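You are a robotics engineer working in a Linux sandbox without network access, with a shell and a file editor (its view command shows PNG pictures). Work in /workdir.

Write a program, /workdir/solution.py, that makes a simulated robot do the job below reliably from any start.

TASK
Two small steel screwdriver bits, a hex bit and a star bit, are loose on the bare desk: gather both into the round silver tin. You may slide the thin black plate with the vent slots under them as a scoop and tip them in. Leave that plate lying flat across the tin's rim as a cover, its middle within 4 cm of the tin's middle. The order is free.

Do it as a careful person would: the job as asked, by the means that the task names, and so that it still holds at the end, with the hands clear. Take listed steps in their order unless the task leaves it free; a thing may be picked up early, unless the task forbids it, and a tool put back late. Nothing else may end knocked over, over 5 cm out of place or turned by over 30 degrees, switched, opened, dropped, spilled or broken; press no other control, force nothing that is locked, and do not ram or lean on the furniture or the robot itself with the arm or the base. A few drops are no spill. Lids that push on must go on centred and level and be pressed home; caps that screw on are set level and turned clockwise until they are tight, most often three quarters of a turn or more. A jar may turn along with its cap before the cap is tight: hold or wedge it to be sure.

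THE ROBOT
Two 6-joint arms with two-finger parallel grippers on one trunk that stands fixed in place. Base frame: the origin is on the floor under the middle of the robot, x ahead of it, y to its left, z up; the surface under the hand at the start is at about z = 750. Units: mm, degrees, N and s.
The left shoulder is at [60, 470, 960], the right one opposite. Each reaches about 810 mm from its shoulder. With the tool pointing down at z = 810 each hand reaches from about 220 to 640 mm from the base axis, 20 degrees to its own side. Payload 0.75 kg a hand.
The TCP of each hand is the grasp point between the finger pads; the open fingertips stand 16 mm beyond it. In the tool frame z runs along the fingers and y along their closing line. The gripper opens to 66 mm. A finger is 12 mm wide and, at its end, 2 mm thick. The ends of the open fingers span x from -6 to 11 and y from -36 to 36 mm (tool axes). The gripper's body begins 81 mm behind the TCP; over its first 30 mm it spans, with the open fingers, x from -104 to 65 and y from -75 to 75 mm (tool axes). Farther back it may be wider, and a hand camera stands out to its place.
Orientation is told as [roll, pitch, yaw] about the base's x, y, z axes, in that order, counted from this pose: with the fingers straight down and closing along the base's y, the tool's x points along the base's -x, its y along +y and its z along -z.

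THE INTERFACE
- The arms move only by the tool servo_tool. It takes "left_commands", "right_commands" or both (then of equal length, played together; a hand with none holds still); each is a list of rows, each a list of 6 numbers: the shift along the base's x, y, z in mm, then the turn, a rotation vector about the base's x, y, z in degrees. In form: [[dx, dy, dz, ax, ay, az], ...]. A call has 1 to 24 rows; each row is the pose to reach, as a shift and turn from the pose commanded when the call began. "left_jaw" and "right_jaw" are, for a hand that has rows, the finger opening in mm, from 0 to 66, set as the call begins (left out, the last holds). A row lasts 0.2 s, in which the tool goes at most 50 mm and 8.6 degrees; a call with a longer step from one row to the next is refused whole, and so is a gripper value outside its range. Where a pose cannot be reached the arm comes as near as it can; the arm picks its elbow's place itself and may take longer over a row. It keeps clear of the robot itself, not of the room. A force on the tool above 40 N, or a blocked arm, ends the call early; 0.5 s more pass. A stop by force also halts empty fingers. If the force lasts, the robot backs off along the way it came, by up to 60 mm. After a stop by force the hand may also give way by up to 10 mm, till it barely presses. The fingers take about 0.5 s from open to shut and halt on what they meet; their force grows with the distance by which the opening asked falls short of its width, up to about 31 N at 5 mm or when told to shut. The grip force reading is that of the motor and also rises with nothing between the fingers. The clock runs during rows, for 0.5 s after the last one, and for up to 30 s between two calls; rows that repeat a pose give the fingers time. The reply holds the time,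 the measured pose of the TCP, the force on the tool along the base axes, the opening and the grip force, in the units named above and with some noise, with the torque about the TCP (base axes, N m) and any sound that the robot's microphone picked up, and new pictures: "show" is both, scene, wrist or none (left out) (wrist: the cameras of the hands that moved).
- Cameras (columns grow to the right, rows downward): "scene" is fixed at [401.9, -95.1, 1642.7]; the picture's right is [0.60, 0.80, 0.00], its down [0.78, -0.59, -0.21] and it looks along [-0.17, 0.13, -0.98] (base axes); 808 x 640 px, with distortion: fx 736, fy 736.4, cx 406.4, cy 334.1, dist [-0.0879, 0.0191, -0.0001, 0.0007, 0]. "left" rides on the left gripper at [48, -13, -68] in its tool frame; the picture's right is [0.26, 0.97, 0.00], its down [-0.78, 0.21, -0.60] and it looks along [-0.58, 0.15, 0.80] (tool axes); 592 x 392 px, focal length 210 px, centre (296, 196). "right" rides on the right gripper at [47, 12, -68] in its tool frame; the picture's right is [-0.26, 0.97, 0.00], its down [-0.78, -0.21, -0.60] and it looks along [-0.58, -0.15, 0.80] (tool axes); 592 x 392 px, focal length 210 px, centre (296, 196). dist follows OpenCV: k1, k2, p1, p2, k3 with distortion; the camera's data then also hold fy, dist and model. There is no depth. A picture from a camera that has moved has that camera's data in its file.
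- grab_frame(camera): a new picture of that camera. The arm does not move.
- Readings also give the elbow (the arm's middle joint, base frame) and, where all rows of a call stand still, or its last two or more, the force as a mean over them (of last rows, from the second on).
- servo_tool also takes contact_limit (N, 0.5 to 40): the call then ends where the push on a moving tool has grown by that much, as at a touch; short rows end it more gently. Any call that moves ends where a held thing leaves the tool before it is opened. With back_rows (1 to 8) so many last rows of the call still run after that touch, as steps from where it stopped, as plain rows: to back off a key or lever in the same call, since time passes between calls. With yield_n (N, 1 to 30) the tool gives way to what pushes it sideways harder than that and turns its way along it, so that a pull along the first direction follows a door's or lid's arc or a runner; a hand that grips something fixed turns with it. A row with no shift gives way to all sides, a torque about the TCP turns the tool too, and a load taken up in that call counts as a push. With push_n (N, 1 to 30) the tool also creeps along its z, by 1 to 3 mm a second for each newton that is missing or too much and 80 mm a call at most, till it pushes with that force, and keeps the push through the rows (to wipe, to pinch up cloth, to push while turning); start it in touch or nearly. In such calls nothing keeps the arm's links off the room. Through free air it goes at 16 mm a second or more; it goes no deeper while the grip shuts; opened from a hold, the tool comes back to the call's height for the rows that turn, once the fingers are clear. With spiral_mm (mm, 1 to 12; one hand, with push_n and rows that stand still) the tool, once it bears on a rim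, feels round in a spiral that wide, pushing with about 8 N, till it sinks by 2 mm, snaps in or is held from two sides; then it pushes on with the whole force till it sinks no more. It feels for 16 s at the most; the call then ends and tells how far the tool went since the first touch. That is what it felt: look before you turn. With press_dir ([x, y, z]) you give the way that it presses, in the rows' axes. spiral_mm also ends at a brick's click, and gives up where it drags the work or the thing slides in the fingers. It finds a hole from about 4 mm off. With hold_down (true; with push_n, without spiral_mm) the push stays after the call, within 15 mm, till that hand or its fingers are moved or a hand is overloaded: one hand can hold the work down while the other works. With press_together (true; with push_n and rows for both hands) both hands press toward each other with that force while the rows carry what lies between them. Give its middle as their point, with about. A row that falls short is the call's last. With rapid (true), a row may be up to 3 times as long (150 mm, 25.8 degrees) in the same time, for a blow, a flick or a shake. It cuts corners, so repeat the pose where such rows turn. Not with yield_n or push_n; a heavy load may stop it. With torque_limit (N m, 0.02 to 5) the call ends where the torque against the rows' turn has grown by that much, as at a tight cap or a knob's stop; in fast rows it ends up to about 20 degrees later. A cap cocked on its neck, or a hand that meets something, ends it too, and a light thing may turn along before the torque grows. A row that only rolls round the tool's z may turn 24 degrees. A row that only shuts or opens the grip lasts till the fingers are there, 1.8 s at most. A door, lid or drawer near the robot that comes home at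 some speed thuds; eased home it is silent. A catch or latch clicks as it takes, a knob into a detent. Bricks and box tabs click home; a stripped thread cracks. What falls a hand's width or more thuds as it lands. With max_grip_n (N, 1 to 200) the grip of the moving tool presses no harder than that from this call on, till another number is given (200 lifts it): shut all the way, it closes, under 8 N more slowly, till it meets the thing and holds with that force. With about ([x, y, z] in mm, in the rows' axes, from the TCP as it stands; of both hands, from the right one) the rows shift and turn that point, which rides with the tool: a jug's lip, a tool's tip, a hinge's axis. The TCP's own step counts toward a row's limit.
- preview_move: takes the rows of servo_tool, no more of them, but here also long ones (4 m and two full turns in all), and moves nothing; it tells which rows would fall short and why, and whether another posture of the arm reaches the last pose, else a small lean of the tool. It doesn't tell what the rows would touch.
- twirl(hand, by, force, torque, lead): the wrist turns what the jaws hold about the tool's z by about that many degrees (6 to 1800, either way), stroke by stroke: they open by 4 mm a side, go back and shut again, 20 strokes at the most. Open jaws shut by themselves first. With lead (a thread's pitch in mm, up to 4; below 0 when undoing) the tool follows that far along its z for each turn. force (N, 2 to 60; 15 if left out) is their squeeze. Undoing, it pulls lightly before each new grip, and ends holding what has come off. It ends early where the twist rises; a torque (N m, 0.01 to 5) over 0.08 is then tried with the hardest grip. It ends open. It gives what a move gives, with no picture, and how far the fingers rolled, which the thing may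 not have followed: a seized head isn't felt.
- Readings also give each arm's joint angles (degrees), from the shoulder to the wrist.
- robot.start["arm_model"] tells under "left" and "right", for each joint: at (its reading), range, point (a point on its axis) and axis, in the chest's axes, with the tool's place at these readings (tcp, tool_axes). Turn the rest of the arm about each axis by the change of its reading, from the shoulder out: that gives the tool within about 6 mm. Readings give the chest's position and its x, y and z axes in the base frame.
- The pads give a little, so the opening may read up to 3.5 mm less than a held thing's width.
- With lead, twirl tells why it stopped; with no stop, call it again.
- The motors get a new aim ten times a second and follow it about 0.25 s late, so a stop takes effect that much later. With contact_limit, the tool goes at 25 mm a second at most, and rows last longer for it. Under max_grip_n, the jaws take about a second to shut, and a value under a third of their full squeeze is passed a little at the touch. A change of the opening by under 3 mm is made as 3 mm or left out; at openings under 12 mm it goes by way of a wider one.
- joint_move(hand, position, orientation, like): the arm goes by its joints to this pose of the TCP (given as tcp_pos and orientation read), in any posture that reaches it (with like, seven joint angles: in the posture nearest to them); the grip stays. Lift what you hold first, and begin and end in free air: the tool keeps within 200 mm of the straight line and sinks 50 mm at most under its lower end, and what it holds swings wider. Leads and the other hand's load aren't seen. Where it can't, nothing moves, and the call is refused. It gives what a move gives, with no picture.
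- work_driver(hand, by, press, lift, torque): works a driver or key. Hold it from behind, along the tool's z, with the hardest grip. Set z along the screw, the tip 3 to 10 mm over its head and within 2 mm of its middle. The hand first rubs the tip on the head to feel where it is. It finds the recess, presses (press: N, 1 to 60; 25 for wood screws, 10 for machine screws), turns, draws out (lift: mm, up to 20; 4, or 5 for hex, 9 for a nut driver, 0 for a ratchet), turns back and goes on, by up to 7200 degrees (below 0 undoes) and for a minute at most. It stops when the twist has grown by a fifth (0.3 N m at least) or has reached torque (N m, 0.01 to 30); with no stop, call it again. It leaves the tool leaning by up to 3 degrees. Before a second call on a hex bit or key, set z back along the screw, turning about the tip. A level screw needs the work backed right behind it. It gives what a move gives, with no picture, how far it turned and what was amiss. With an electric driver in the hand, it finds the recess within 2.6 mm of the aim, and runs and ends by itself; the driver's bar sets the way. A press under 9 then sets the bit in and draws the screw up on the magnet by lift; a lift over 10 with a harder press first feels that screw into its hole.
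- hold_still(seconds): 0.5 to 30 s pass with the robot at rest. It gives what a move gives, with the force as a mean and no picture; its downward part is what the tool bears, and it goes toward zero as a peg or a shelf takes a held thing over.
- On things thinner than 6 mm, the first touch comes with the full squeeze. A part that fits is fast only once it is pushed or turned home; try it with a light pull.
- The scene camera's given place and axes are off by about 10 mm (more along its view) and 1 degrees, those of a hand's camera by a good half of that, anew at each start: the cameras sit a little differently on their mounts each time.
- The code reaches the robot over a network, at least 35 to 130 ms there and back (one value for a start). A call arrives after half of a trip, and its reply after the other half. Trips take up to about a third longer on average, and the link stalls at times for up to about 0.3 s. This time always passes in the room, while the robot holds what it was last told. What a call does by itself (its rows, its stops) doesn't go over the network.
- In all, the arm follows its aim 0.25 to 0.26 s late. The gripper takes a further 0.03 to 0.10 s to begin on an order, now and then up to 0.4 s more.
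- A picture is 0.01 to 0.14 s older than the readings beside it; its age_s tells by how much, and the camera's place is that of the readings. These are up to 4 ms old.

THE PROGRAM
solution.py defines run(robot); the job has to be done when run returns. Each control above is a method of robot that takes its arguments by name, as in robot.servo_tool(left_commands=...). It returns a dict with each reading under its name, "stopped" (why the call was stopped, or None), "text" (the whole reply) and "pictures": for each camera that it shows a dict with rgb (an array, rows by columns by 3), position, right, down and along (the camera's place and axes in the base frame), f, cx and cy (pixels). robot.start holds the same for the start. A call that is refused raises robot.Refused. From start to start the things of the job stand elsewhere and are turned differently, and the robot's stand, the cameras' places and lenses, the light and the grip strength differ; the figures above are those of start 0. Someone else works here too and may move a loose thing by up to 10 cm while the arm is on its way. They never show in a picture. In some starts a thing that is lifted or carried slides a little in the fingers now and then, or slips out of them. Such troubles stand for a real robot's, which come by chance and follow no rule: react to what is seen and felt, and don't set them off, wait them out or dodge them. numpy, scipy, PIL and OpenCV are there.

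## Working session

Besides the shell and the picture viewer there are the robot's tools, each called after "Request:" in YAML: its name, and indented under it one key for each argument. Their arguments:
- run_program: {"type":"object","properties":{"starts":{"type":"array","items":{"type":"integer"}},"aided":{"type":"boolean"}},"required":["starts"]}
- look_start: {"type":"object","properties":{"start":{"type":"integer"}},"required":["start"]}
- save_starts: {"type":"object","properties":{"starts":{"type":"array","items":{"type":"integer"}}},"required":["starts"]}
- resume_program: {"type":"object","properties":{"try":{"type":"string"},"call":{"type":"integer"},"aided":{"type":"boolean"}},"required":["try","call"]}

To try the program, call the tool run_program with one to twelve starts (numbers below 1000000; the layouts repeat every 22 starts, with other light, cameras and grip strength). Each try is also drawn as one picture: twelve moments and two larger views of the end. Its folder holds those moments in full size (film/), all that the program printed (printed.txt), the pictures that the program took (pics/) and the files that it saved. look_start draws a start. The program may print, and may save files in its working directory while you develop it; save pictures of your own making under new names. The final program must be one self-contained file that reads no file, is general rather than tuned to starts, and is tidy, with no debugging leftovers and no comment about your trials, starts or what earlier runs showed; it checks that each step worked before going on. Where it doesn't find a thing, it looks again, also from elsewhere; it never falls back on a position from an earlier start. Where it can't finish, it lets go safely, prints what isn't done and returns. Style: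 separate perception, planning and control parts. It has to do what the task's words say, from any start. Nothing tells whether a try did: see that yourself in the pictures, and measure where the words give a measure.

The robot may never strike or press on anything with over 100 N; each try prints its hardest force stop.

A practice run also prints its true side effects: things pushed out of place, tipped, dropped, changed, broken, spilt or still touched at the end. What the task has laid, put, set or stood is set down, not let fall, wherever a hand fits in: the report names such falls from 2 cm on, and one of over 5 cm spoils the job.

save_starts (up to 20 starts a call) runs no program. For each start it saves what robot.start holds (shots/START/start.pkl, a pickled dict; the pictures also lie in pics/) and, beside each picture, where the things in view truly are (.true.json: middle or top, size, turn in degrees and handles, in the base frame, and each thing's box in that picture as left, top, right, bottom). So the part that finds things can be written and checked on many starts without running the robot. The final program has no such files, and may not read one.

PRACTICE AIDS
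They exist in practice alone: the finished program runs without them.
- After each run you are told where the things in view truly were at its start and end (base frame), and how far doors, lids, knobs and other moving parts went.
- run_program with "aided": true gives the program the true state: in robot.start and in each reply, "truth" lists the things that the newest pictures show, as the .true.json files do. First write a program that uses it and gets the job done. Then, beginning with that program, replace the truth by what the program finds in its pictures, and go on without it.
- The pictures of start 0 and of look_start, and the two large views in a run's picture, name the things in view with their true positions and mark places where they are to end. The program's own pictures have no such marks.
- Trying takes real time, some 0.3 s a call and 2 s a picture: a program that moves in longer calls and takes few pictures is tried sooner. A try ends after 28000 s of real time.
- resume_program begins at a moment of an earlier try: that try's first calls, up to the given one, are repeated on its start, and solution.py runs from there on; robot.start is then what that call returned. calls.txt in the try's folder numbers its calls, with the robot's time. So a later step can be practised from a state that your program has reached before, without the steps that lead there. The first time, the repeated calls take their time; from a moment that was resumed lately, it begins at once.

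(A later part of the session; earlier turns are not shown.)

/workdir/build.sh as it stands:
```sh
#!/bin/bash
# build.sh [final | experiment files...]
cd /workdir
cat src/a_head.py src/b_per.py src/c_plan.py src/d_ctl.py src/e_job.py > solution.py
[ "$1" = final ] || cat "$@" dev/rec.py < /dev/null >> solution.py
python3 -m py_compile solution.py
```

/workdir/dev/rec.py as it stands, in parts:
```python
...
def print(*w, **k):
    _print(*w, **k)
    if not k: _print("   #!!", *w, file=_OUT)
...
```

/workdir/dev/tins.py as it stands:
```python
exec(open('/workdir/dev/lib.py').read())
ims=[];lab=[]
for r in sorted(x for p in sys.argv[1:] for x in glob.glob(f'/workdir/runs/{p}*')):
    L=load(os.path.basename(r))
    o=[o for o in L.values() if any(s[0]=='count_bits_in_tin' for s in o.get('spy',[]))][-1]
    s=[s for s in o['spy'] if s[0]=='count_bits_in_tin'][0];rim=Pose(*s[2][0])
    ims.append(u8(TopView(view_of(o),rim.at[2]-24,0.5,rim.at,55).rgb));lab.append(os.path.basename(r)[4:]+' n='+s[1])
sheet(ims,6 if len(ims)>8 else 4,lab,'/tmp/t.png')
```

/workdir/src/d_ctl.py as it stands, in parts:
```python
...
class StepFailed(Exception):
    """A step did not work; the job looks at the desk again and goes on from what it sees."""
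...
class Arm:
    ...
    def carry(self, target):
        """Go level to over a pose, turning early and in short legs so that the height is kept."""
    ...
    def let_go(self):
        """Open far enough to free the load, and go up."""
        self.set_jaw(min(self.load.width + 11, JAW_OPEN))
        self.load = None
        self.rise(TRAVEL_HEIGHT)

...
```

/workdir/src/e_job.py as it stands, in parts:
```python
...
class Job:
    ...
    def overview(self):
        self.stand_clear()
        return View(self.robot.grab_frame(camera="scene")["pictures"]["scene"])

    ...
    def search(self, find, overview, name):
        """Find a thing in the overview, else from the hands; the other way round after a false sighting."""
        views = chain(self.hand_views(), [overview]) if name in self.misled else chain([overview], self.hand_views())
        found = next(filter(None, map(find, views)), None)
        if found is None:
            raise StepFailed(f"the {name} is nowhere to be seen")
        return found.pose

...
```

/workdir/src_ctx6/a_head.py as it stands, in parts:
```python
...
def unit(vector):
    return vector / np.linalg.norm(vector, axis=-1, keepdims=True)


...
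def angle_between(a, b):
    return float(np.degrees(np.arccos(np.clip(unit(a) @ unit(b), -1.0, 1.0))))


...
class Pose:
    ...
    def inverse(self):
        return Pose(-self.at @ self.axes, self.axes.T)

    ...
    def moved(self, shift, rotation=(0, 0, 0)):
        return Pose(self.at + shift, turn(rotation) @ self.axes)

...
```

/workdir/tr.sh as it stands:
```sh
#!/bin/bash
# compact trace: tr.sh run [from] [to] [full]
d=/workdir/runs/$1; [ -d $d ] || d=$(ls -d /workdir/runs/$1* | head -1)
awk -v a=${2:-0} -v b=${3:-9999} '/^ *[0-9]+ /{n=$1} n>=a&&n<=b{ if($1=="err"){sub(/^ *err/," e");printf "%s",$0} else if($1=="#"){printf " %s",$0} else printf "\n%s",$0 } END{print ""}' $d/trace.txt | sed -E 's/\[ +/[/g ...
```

Request:
run_program:
  starts: [56,60,65]

```text
start 56: the program ran to its end; ended at 207 s after 154 calls; force stops 1, the hardest at 40 N; side effects: none; picture: runs/022_start56/film.png
truly, at the start (base frame, mm): hex bit middle [446.0, -140.0, 752.0], turned -90.0 degrees; screw tin middle [398.0, -23.0, 764.0], turned -127.0 degrees; star bit middle [416.0, 50.0, 752.0], turned -90.0 degrees; memory cover middle [350.0, 130.0, 751.0], turned -90.0 degrees; stickered netbook right touchpad button middle [459.0, 181.0, 775.0], slid to -0.0 (shut 0.0, open 1.0); stickered netbook left touchpad button middle [452.0, 221.0, 775.0], slid to -0.0 (shut 0.0, open 1.0); rubber pad middle [390.0, -52.0, 753.0], turned -42.0 degrees; dusting brush middle [418.0, -231.0, 756.0], turned 23.0 degrees; toothbrush middle [442.0, -283.0, 756.0], turned 21.0 degrees; plain netbook right touchpad button middle [304.0, 393.0, 775.0], slid to -0.0 (shut 0.0, open 1.0); stickered netbook lid middle [548.0, 218.0, 782.0], turned to -0.0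 degrees (shut 0.0, open 115.0); stickered netbook top cover middle [543.0, 217.0, 765.0], turned -80.0 degrees; stickered netbook middle [555.0, 219.0, 762.0], turned -80.0 degrees; plain netbook left touchpad button middle [285.0, 428.0, 775.0], slid to -0.0 (shut 0.0, open 1.0); plain netbook power button middle [478.0, 389.0, 776.0], slid to -0.0 (shut 0.0, open 1.0); plain netbook top cover middle [365.0, 449.0, 765.0], turned -61.0 degrees
truly, at the end (base frame, mm): screw tin middle [398.0, -23.0, 764.0], turned -127.0 degrees; memory cover middle [398.0, -28.0, 778.0], turned -76.0 degrees; plain netbook left touchpad button middle [285.0, 428.0, 775.0], slid to -0.0 (shut 0.0, open 1.0); plain netbook right touchpad button middle [304.0, 393.0, 775.0], slid to -0.0 (shut 0.0, open 1.0); plain netbook top cover middle [365.0, 449.0, 765.0], turned -61.0 degrees; plain netbook middle [370.0, 452.0, 761.0], turned -61.0 degrees; spare netbook keyboard middle [385.0, -530.0, 752.0], turned -86.0 degrees; plain netbook power button middle [478.0, 389.0, 776.0], slid to -0.0 (shut 0.0, open 1.0); plain netbook lid middle [498.0, 522.0, 843.0], turned to 134.3 degrees (shut 0.0, open 115.0); toothbrush middle [442.0, -283.0, 756.0], turned 21.0 degrees; dusting brush middle [418.0, -231.0, 756.0], turned 23.0 degrees; long flat screwdriver middle [484.0, -316.0, 763.0], turned 30.0 degrees; stickered netbook lid middle [548.0, 218.0, 782.0], turned to -0.0 degrees (shut 0.0, open 115.0); stickered netbook top cover middle [543.0, 217.0, 765.0], turned -80.0 degrees; stickered netbook middle [555.0, 219.0, 762.0], turned -80.0 degrees
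truly, parts that move: stickered netbook right touchpad button slides from 0 (shut) to 1 (open) mm: -0 at the start, -0 to -0 on the way, -0 at the end; stickered netbook left touchpad button slides from 0 (shut) to 1 (open) mm: -0 at the start, -0 to -0 on the way, -0 at the end; plain netbook right touchpad button slides from 0 (shut) to 1 (open) mm: -0 at the start, -0 to -0 on the way, -0 at the end; stickered netbook lid turns from 0 (shut) to 115 (open) degrees: -0 at the start, -0 to -0 on the way, -0 at the end; plain netbook left touchpad button slides from 0 (shut) to 1 (open) mm: -0 at the start, -0 to -0 on the way, -0 at the end; plain netbook power button slides from 0 (shut) to 1 (open) mm: -0 at the start, -0 to -0 on the way, -0 at the end; plain netbook lid turns from 0 (shut) to 115 (open) degrees: 134.3 at the start, 134.3 to 134.3 on the way, 134.3 at the end
Trying again: the left arm was stopped: stopped in row 1 (left hand): the force on the tool passed its limit at 40 N (the readings are from after the stop); the commanded pose is now the measured one.
Trying again: the plate is no longer where it was.

start 60: the program ran to its end; ended at 184 s after 132 calls; force stops 0; side effects: none; picture: runs/022_start60/film.png
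truly, at the start (base frame, mm): hex bit middle [496.0, -140.0, 752.0], turned -90.0 degrees; screw tin middle [445.0, -21.0, 764.0], turned -110.0 degrees; star bit middle [466.0, 50.0, 752.0], turned -90.0 degrees; memory cover middle [400.0, 130.0, 751.0], turned -90.0 degrees; stickered netbook left touchpad button middle [502.0, 221.0, 775.0], slid to -0.0 (shut 0.0, open 1.0); rubber pad middle [446.0, -51.0, 753.0], turned -25.0 degrees; plain netbook right touchpad button middle [354.0, 393.0, 775.0], slid to -0.0 (shut 0.0, open 1.0); stickered netbook lid middle [598.0, 218.0, 782.0], turned to -0.0 degrees (shut 0.0, open 115.0); stickered netbook top cover middle [593.0, 217.0, 765.0], turned -80.0 degrees; plain netbook left touchpad button middle [335.0, 428.0, 775.0], slid to -0.0 (shut 0.0, open 1.0); stickered netbook middle [605.0, 219.0, 762.0], turned -80.0 degrees; dusting brush middle [468.0, -231.0, 756.0], turned 23.0 degrees; plain netbook top cover middle [415.0, 449.0, 765.0], turned -61.0 degrees; plain netbook power button middle [528.0, 389.0, 776.0], slid to -0.0 (shut 0.0, open 1.0); plain netbook middle [420.0, 452.0, 761.0], turned -61.0 degrees; toothbrush middle [492.0, -283.0, 756.0], turned 21.0 degrees
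truly, at the end (base frame, mm): screw tin middle [445.0, -21.0, 764.0], turned -111.0 degrees; memory cover middle [446.0, -23.0, 778.0], turned -70.0 degrees; plain netbook left touchpad button middle [335.0, 428.0, 775.0], slid to -0.0 (shut 0.0, open 1.0); plain netbook right touchpad button middle [354.0, 393.0, 775.0], slid to -0.0 (shut 0.0, open 1.0); plain netbook top cover middle [415.0, 449.0, 765.0], turned -61.0 degrees; plain netbook middle [420.0, 452.0, 761.0], turned -61.0 degrees; spare netbook keyboard middle [435.0, -530.0, 752.0], turned -86.0 degrees; toothbrush middle [492.0, -283.0, 756.0], turned 21.0 degrees; plain netbook power button middle [528.0, 389.0, 776.0], slid to -0.0 (shut 0.0, open 1.0); plain netbook lid middle [548.0, 522.0, 843.0], turned to 134.3 degrees (shut 0.0, open 115.0); dusting brush middle [468.0, -231.0, 756.0], turned 23.0 degrees
truly, parts that move: stickered netbook left touchpad button slides from 0 (shut) to 1 (open) mm: -0 at the start, -0 to -0 on the way, -0 at the end; plain netbook right touchpad button slides from 0 (shut) to 1 (open) mm: -0 at the start, -0 to -0 on the way, -0 at the end; stickered netbook lid turns from 0 (shut) to 115 (open) degrees: -0 at the start, -0 to -0 on the way, -0 at the end; plain netbook left touchpad button slides from 0 (shut) to 1 (open) mm: -0 at the start, -0 to -0 on the way, -0 at the end; plain netbook power button slides from 0 (shut) to 1 (open) mm: -0 at the start, -0 to -0 on the way, -0 at the end; plain netbook lid turns from 0 (shut) to 115 (open) degrees: 134.3 at the start, 134.3 to 134.3 on the way, 134.3 at the end; stickered netbook right touchpad button slides from 0 (shut) to 1 (open) mm: -0 at the start, -0 to -0 on the way, -0 at the end; power supply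 switch turns from -12 (shut) to 12 (open) degrees: -12 at the start, -12 to -12 on the way, -12 at the end
Trying again: the left arm was stopped: stopped in row 6 (left hand): the held thing left the tool; the commanded pose is now the measured one.

start 65: the program ran to its end; ended at 141 s after 97 calls; force stops 0; side effects: none; picture: runs/022_start65/film.png
truly, at the start (base frame, mm): hex bit middle [446.0, -140.0, 752.0], turned -90.0 degrees; screw tin middle [400.0, -13.0, 764.0], turned -111.0 degrees; star bit middle [416.0, 50.0, 752.0], turned -90.0 degrees; memory cover middle [350.0, 130.0, 751.0], turned -90.0 degrees; stickered netbook left touchpad button middle [452.0, 221.0, 775.0], slid to -0.0 (shut 0.0, open 1.0); stickered netbook right touchpad button middle [459.0, 181.0, 775.0], slid to -0.0 (shut 0.0, open 1.0); dusting brush middle [418.0, -231.0, 756.0], turned 23.0 degrees; toothbrush middle [442.0, -283.0, 756.0], turned 21.0 degrees; stickered netbook lid middle [548.0, 218.0, 782.0], turned to -0.0 degrees (shut 0.0, open 115.0); stickered netbook top cover middle [543.0, 217.0, 765.0], turned -80.0 degrees; rubber pad middle [400.0, -43.0, 753.0], turned -26.0 degrees; stickered netbook middle [555.0, 219.0, 762.0], turned -80.0 degrees; long flat screwdriver middle [484.0, -316.0, 763.0], turned 30.0 degrees; plain netbook right touchpad button middle [304.0, 393.0, 775.0], slid to -0.0 (shut 0.0, open 1.0); plain netbook power button middle [478.0, 389.0, 776.0], slid to -0.0 (shut 0.0, open 1.0); plain netbook left touchpad button middle [285.0, 428.0, 775.0], slid to -0.0 (shut 0.0, open 1.0)
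truly, at the end (base frame, mm): screw tin middle [400.0, -14.0, 764.0], turned -111.0 degrees; memory cover middle [398.0, -17.0, 778.0], turned -72.0 degrees; plain netbook right touchpad button middle [304.0, 393.0, 775.0], slid to -0.0 (shut 0.0, open 1.0); plain netbook top cover middle [365.0, 449.0, 765.0], turned -61.0 degrees; plain netbook middle [370.0, 452.0, 761.0], turned -61.0 degrees; spare netbook keyboard middle [385.0, -530.0, 752.0], turned -86.0 degrees; plain netbook lid middle [498.0, 522.0, 843.0], turned to 134.3 degrees (shut 0.0, open 115.0); plain netbook power button middle [478.0, 389.0, 776.0], slid to -0.0 (shut 0.0, open 1.0); toothbrush middle [442.0, -283.0, 756.0], turned 21.0 degrees; stickered netbook left touchpad button middle [452.0, 221.0, 775.0], slid to -0.0 (shut 0.0, open 1.0); dusting brush middle [418.0, -231.0, 756.0], turned 23.0 degrees; stickered netbook right touchpad button middle [459.0, 181.0, 775.0], slid to -0.0 (shut 0.0, open 1.0); long flat screwdriver middle [484.0, -316.0, 763.0], turned 30.0 degrees; stickered netbook lid middle [548.0, 218.0, 782.0], turned to -0.0 degrees (shut 0.0, open 115.0); stickered netbook top cover middle [543.0, 217.0, 765.0], turned -80.0 degrees; stickered netbook middle [555.0, 219.0, 762.0], turned -80.0 degrees
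truly, parts that move: stickered netbook left touchpad button slides from 0 (shut) to 1 (open) mm: -0 at the start, -0 to -0 on the way, -0 at the end; stickered netbook right touchpad button slides from 0 (shut) to 1 (open) mm: -0 at the start, -0 to -0 on the way, -0 at the end; stickered netbook lid turns from 0 (shut) to 115 (open) degrees: -0 at the start, -0 to -0 on the way, -0 at the end; plain netbook right touchpad button slides from 0 (shut) to 1 (open) mm: -0 at the start, -0 to -0 on the way, -0 at the end; plain netbook power button slides from 0 (shut) to 1 (open) mm: -0 at the start, -0 to -0 on the way, -0 at the end; plain netbook left touchpad button slides from 0 (shut) to 1 (open) mm: -0 at the start, -0 to -0 on the way, -0 at the end; plain netbook lid turns from 0 (shut) to 115 (open) degrees: 134.3 at the start, 134.3 to 134.3 on the way, 134.3 at the end
```

```bash
cd /workdir && n=$(grep -B3 "passed its limit" runs/022_start56/trace.txt | grep -oE '^ *[0-9]+' | tail -1); echo $n; ./tr.sh 022_start56 $((n-14)) $((n+32)) full | cut -c1-210; grep -h -B4 "passed its limit" runs/018_start50/trace.txt | cut -c1-140 | head -12
```

```text
89

 75 picture left # track_plate [349.8 132.3 753.5]] 113/113
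 76 l p[349.8 130.1 789.7] o[-1.2 -15.2 -87.7] Fz5.7 w66.0 e [-0.5 -0 -0]
 77 picture left # track_plate [350.6 132.4 753.9]] 123/123
 78 l p[349.8 129.9 776.5] o[-1.4 -15.7 -87.5] Fz6.0 w66.0 e [-1.2 -0.3 0.4]
 79 l p[349 132.8 774.3] o[-1.6 -14.7 -87.6] Fz3.3 w66.0 e [-2 2.6 -1.8]
 80 l p[350.4 130.3 776] o[-1.4 -15.3 -87.9] Fz1.7 w66.0 e [-0.6 0.1 -0.1]
 81 picture left # track_plate [350.9 132.6 753.9]] 127/127
 82 l p[350.9 130.1 773.4] o[-1.4 -15.3 -87.5] Fz5.7 w66.0 e [0.5 -0.2 -0.1]
 83 l p[351.4 129.8 771.7] o[-1.3 -15.3 -87.6] Fz5.8 w66.0 e [0.5 -0.3 0.8]
 84 l p[351.6 129.9 769.9] o[-1.3 -15.3 -87.7] Fz9.3 w66.0 e [0.2 0.1 0.7]
 85 l p[351.7 129.6 769.9] o[-1.2 -15.4 -87.8] Fz12.4 w66.0 e [0.1 -0.3 2.5]
 86 l p[351.8 129.4 769.9] o[-1.2 -15.6 -88.1] Fz18.0 w66.0 e [0.1 -0.2 2.5]
 87 l p[351.9 129.4 769.9] o[-1.2 -15.6 -88.1] Fz14.9 w66.0 
 88 picture left # track_plate [351.4 132.5 753.9]] 127/127
 89 l p[351.4 128 769.9] o[-1.2 -15.7 -87.7] Fz-0.2 w54.2 g22 stopped in row 1 (left hand): the force on the tool passed its limit at 40 N (the readings are from after the stop); the commanded pose is now the m
 #!! Trying again: the left arm was stopped: stopped in row 1 (left hand): the force on the tool passed its limit at 40 N (the readings are from after the stop); the commanded pose is now the measured one.
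 90 l p[351.4 128 770] o[-1.2 -15.7 -87.7] Fz3.5 w54.2 g22 e [0 0 2.6]
 91 l p[351.6 127.6 770.2] o[-0.9 -15.9 -87.8] Fz7.4 w54.2 g22 e [0.2 -0.4 2.7]
 92 l p[352.8 126.4 770.2] o[-0.7 -16.2 -87.9] Fz11.5 w54.2 g22 e [1.2 -1.2 2.5]
 93 l p[353.8 126.9 770.4] o[-0.5 -16.2 -87.7] Fz0.3 w65.1 
 94 l p[349.8 129.4 835] o[-1.4 -15.4 -87.7] Fz-11.2 w65.4 e [-4 2.5 -5.6]
 95 l p[353.8 126.9 841.5] o[-0.3 -16.1 -88.1] Fz-8.4 w65.4 e [0 0 0.9]
 96 l p[229.3 390.4 1017.9] o[0.2 -0.1 0] Fz-10.2 w65.4 e [-1 0.1 -2.1]
 97 picture scene # find_plate [364 106 751.5]] y0 s0.94 # plan_plate_grasps [P(p-25 a0 c3.0)] # plan_plate_grasps [P(p-30 a0 c6.0)]
 98 l p[319.1 179.3 945.6] o[-1.8 -7.5 -27.3] Fz-2.3 w65.4 e [1.1 -0.4 2.8]
 99 l p[405.3 -31.6 867.1] o[-0.3 -15.1 -55.6] Fz-1.2 w65.4 e [-1.4 -0.6 -0.6] e [-1.4 -0.6 -0.6]
100 l p[408.3 -33.2 839.7] o[0.2 -15.3 -55.5] Fz5.7 w65.4 e [1.6 -2.2 2]
101 picture left # find_tin [398 -22 779.6] y0 s0.67 # fit_rim [397.9 -20.1 780.1] y-0 n[3.5 0.6] 85/88 # count_bits_in_tin 2
102 l p[363.6 122.8 849] o[-0.4 -4.9 -90.1] Fz-5.8 w65.4 e [-0.4 -0 -2.8]
103 l p[363.3 123.9 823.8] o[0.1 -5.1 -90.2] Fz6.3 w65.4 e [-0.7 1.1 2]
104 picture left # find_plate [350 128 754.1]] y92 n[1.3 0.3]
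105 l p[350.3 147.1 821.7] o[-0.1 -4.8 -87.5] Fz-5.3 w65.4 e [1 0.9 -2.3]
106 picture left # find_plate [349.9 131.4 754.1]] y92 n[1.5 0.4] # covers False # plan_plate_grasps [P(p-15 a0 c1.0)] # plan_plate_shift None # plan_plate_grasps [P(p-15 a0 c1.0)]
107 l p[350.2 128.7 812.9] o[-1.7 -20.5 -87.1] Fz-2.1 w65.4 e [-1.2 -0.5 1.1]
108 picture left # track_plate [351.4 129.7 754.1]] 110/110
109 l p[351.8 128.9 792.9] o[-1.5 -20.6 -87.1] Fz4.7 w65.4 e [-0.1 -0.2 2.4]
110 l p[353.2 129.9 790.1] o[-1.4 -20.2 -87.2] Fz4.4 w65.4 e [1.3 0.8 -0.4]
111 picture left # track_plate None
 #!! Trying again: the plate is no longer where it was.
112 l p[353.6 130.6 839.8] o[-1.5 -19.9 -87.4] Fz-9.5 w65.4 e [0.4 0.7 -1.5]
113 l p[229.3 389.4 1016.8] o[0.4 0.2 0.1] Fz-9.7 w65.4 e [-1 -0.9 -3.2]
114 picture scene # find_plate [382 60 751.5] y90 s1.00
115 l p[381.9 77.4 883.6] o[-0.4 -5.4 -89.9] Fz-1.6 w65.4 e [-0.1 0.6 3.3]
116 l p[382.6 77.7 852.1] o[0 -5 -90.2] Fz5.5 w65.4 e [0.6 0.9 1.8]
117 picture left # find_plate [368 80 754.1]] y92 n[0.4 0.6]
118 l p[367.7 97 822.2] o[0.1 -4.8 -88.6] Fz-4.5 w65.4 e [0.6 -1.1 -1.9]
119 picture left # find_plate [369.6 81.3 754.1]] y92 n[1.3 0.5] # covers False # plan_plate_grasps [P(p-15 a0 c1.0)] # plan_plate_shift None # plan_plate_grasps [P(p-15 a0 c1.0)]
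120 l p[369.8 83.1 813.4] o[-1.3 -25.6 -87.4] Fz-5.9 w65.4 e [0.4 0.4 1.5]
121 picture left # track_plate [369.9 81.8 754.4]] 105/108
 77 l t112 p[346.1 173.3 763. ] o[   5.   -16.3 -103.7] Fz20.7 w66.1 g0  
 78 picture left
   # track_plate [345.5 174.8 746.5] y-102 n[-5.1 -2.8] 110/110
   # grip error [2.2 0.  0.4]
 79 l t113 p[345.  171.7 762.8] o[   4.5  -16.8 -102.6] Fz-0.1 w54.2 g24 stopped in row 1 (left hand): the force on the tool passed its limi
   #!! Trying again: the left arm was stopped: stopped in row 1 (left hand): the force on the tool passed its limit at 40 N (the readings ar
```

```bash
cd /workdir && cat dev/drop.py; python3 dev/tins.py 021 022
```

```text
# ---- experiment: let the plate go beside the tin, then recover
_DROPS = {8: (-70, 0, 0), 3: (-55, 0, 0), 5: (-26, 0, 0), 6: (0, 55, 0), 7: (-38, 0, 0), 10: (-82, -10, -10), 12: (-40, 0, 0), 14: (-20, 15, 10),
          15: (-62, -20, -15), 16: (-30, -20, 0), 17: (-10, 42, 10), 18: (-98, 0, 0), 19: (-35, 62, 0), 20: (-50, 20, 40)}
_TINS = {0: (394,-24), 1: (391,-50), 2: (395,-37), 3: (338,-22), 4: (429,39), 5: (377,-37), 6: (364,-46), 7: (341,-27), 8: (425,-61), 9: (333,81), 10: (385,-16), 11: (407,-19), 12: (398,-23), 13: (338,-111), 14: (392,-41), 15: (433,-36), 16: (445,-21), 17: (420,15), 18: (396,-42), 19: (389,-24), 20: (384,-70), 21: (400,-13)}
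def _truth(o, name):
    t = o.get("truth") or []
    if isinstance(t, dict): t = t.get("things", t)
    return next((x for x in t if x["name"] == name), None)
def _gather(self):
    self.rim = self.search(find_tin, self.overview(), "tin"); return True
Job.gather_bits = _gather
_lay = Job.lay_plate
def _lay2(self, arm, held, laid):
    if getattr(self, "dropped", False): return _lay(self, arm, held, laid)
    c = _truth(self.robot.start, "screw tin")["centre"]
    k = min(_TINS, key=lambda k: np.hypot(c[0] - _TINS[k][0], c[1] - _TINS[k][1]))
    a, b, yaw = _DROPS.get(k, (-60, 0, 0))
    arm.carry(laid @ lying(a, b, 0, yaw) @ held.inverse())
    self.dropped = True; note("DROP", a, b, yaw)
    arm.let_go()
    raise StepFailed("dropped on purpose")
Job.lay_plate = _lay2
```

View /tmp/t.png

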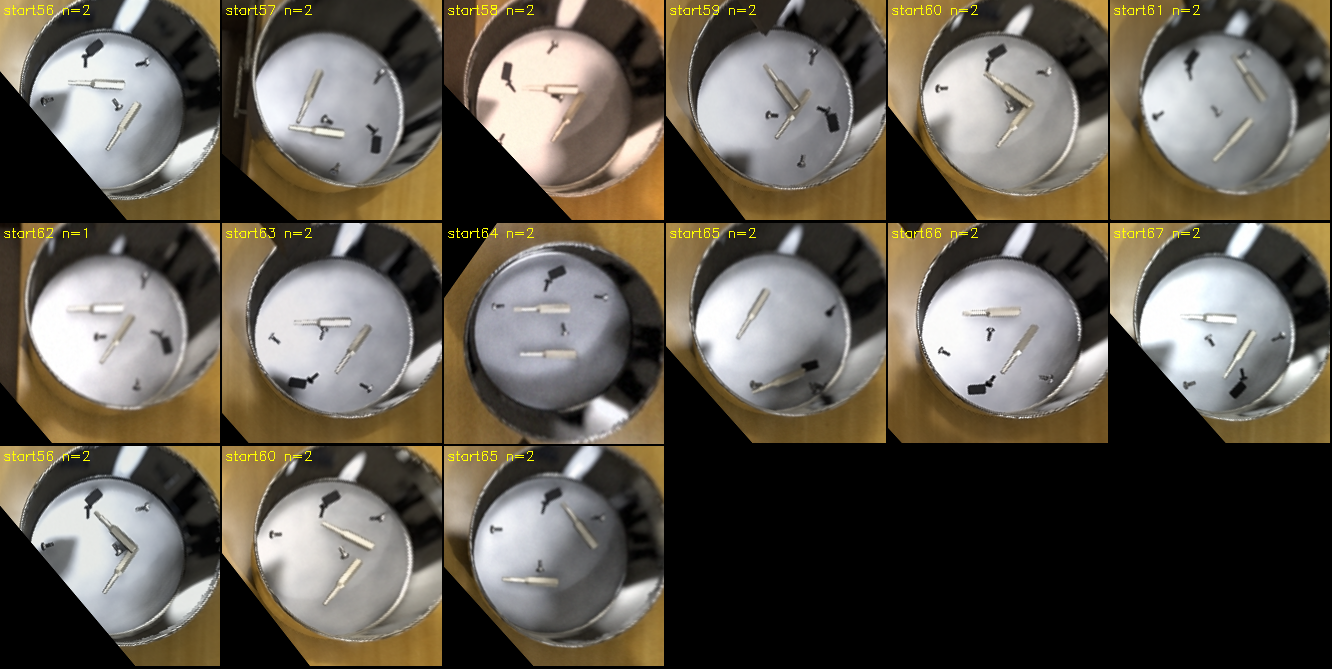

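```bash
cd /workdir && cat > dev/drop2.py <<'E'


# ---- experiment: let the plate go on its way to the tin, then recover
def _gather(self):
    self.rim = self.search(find_tin, self.overview(), "tin"); return True
Job.gather_bits = _gather
_lay = Job.lay_plate
def _lay2(self, arm, held, laid):
    if getattr(self, "dropped", False): return _lay(self, arm, held, laid)
    rng = np.random.default_rng(int(abs(self.robot.start["pictures"]["scene"]["position"][0]) * 1000))
    way = unit(((arm.pose @ held).at - laid.at) * [1, 1, 0])
    d = rng.uniform(26, 62) if rng.random() < 0.8 else rng.uniform(62, 90)
    arm.carry(laid.moved(d * way) @ held.inverse())
    self.dropped = True; print("DROP", round(d), "turned", round(angle_between(-way, laid.axes[:, 0])))
    arm.let_go()
    raise StepFailed("dropped on purpose")
Job.lay_plate = _lay2
E
./build.sh dev/drop2.py
```

```text
(no output)
```

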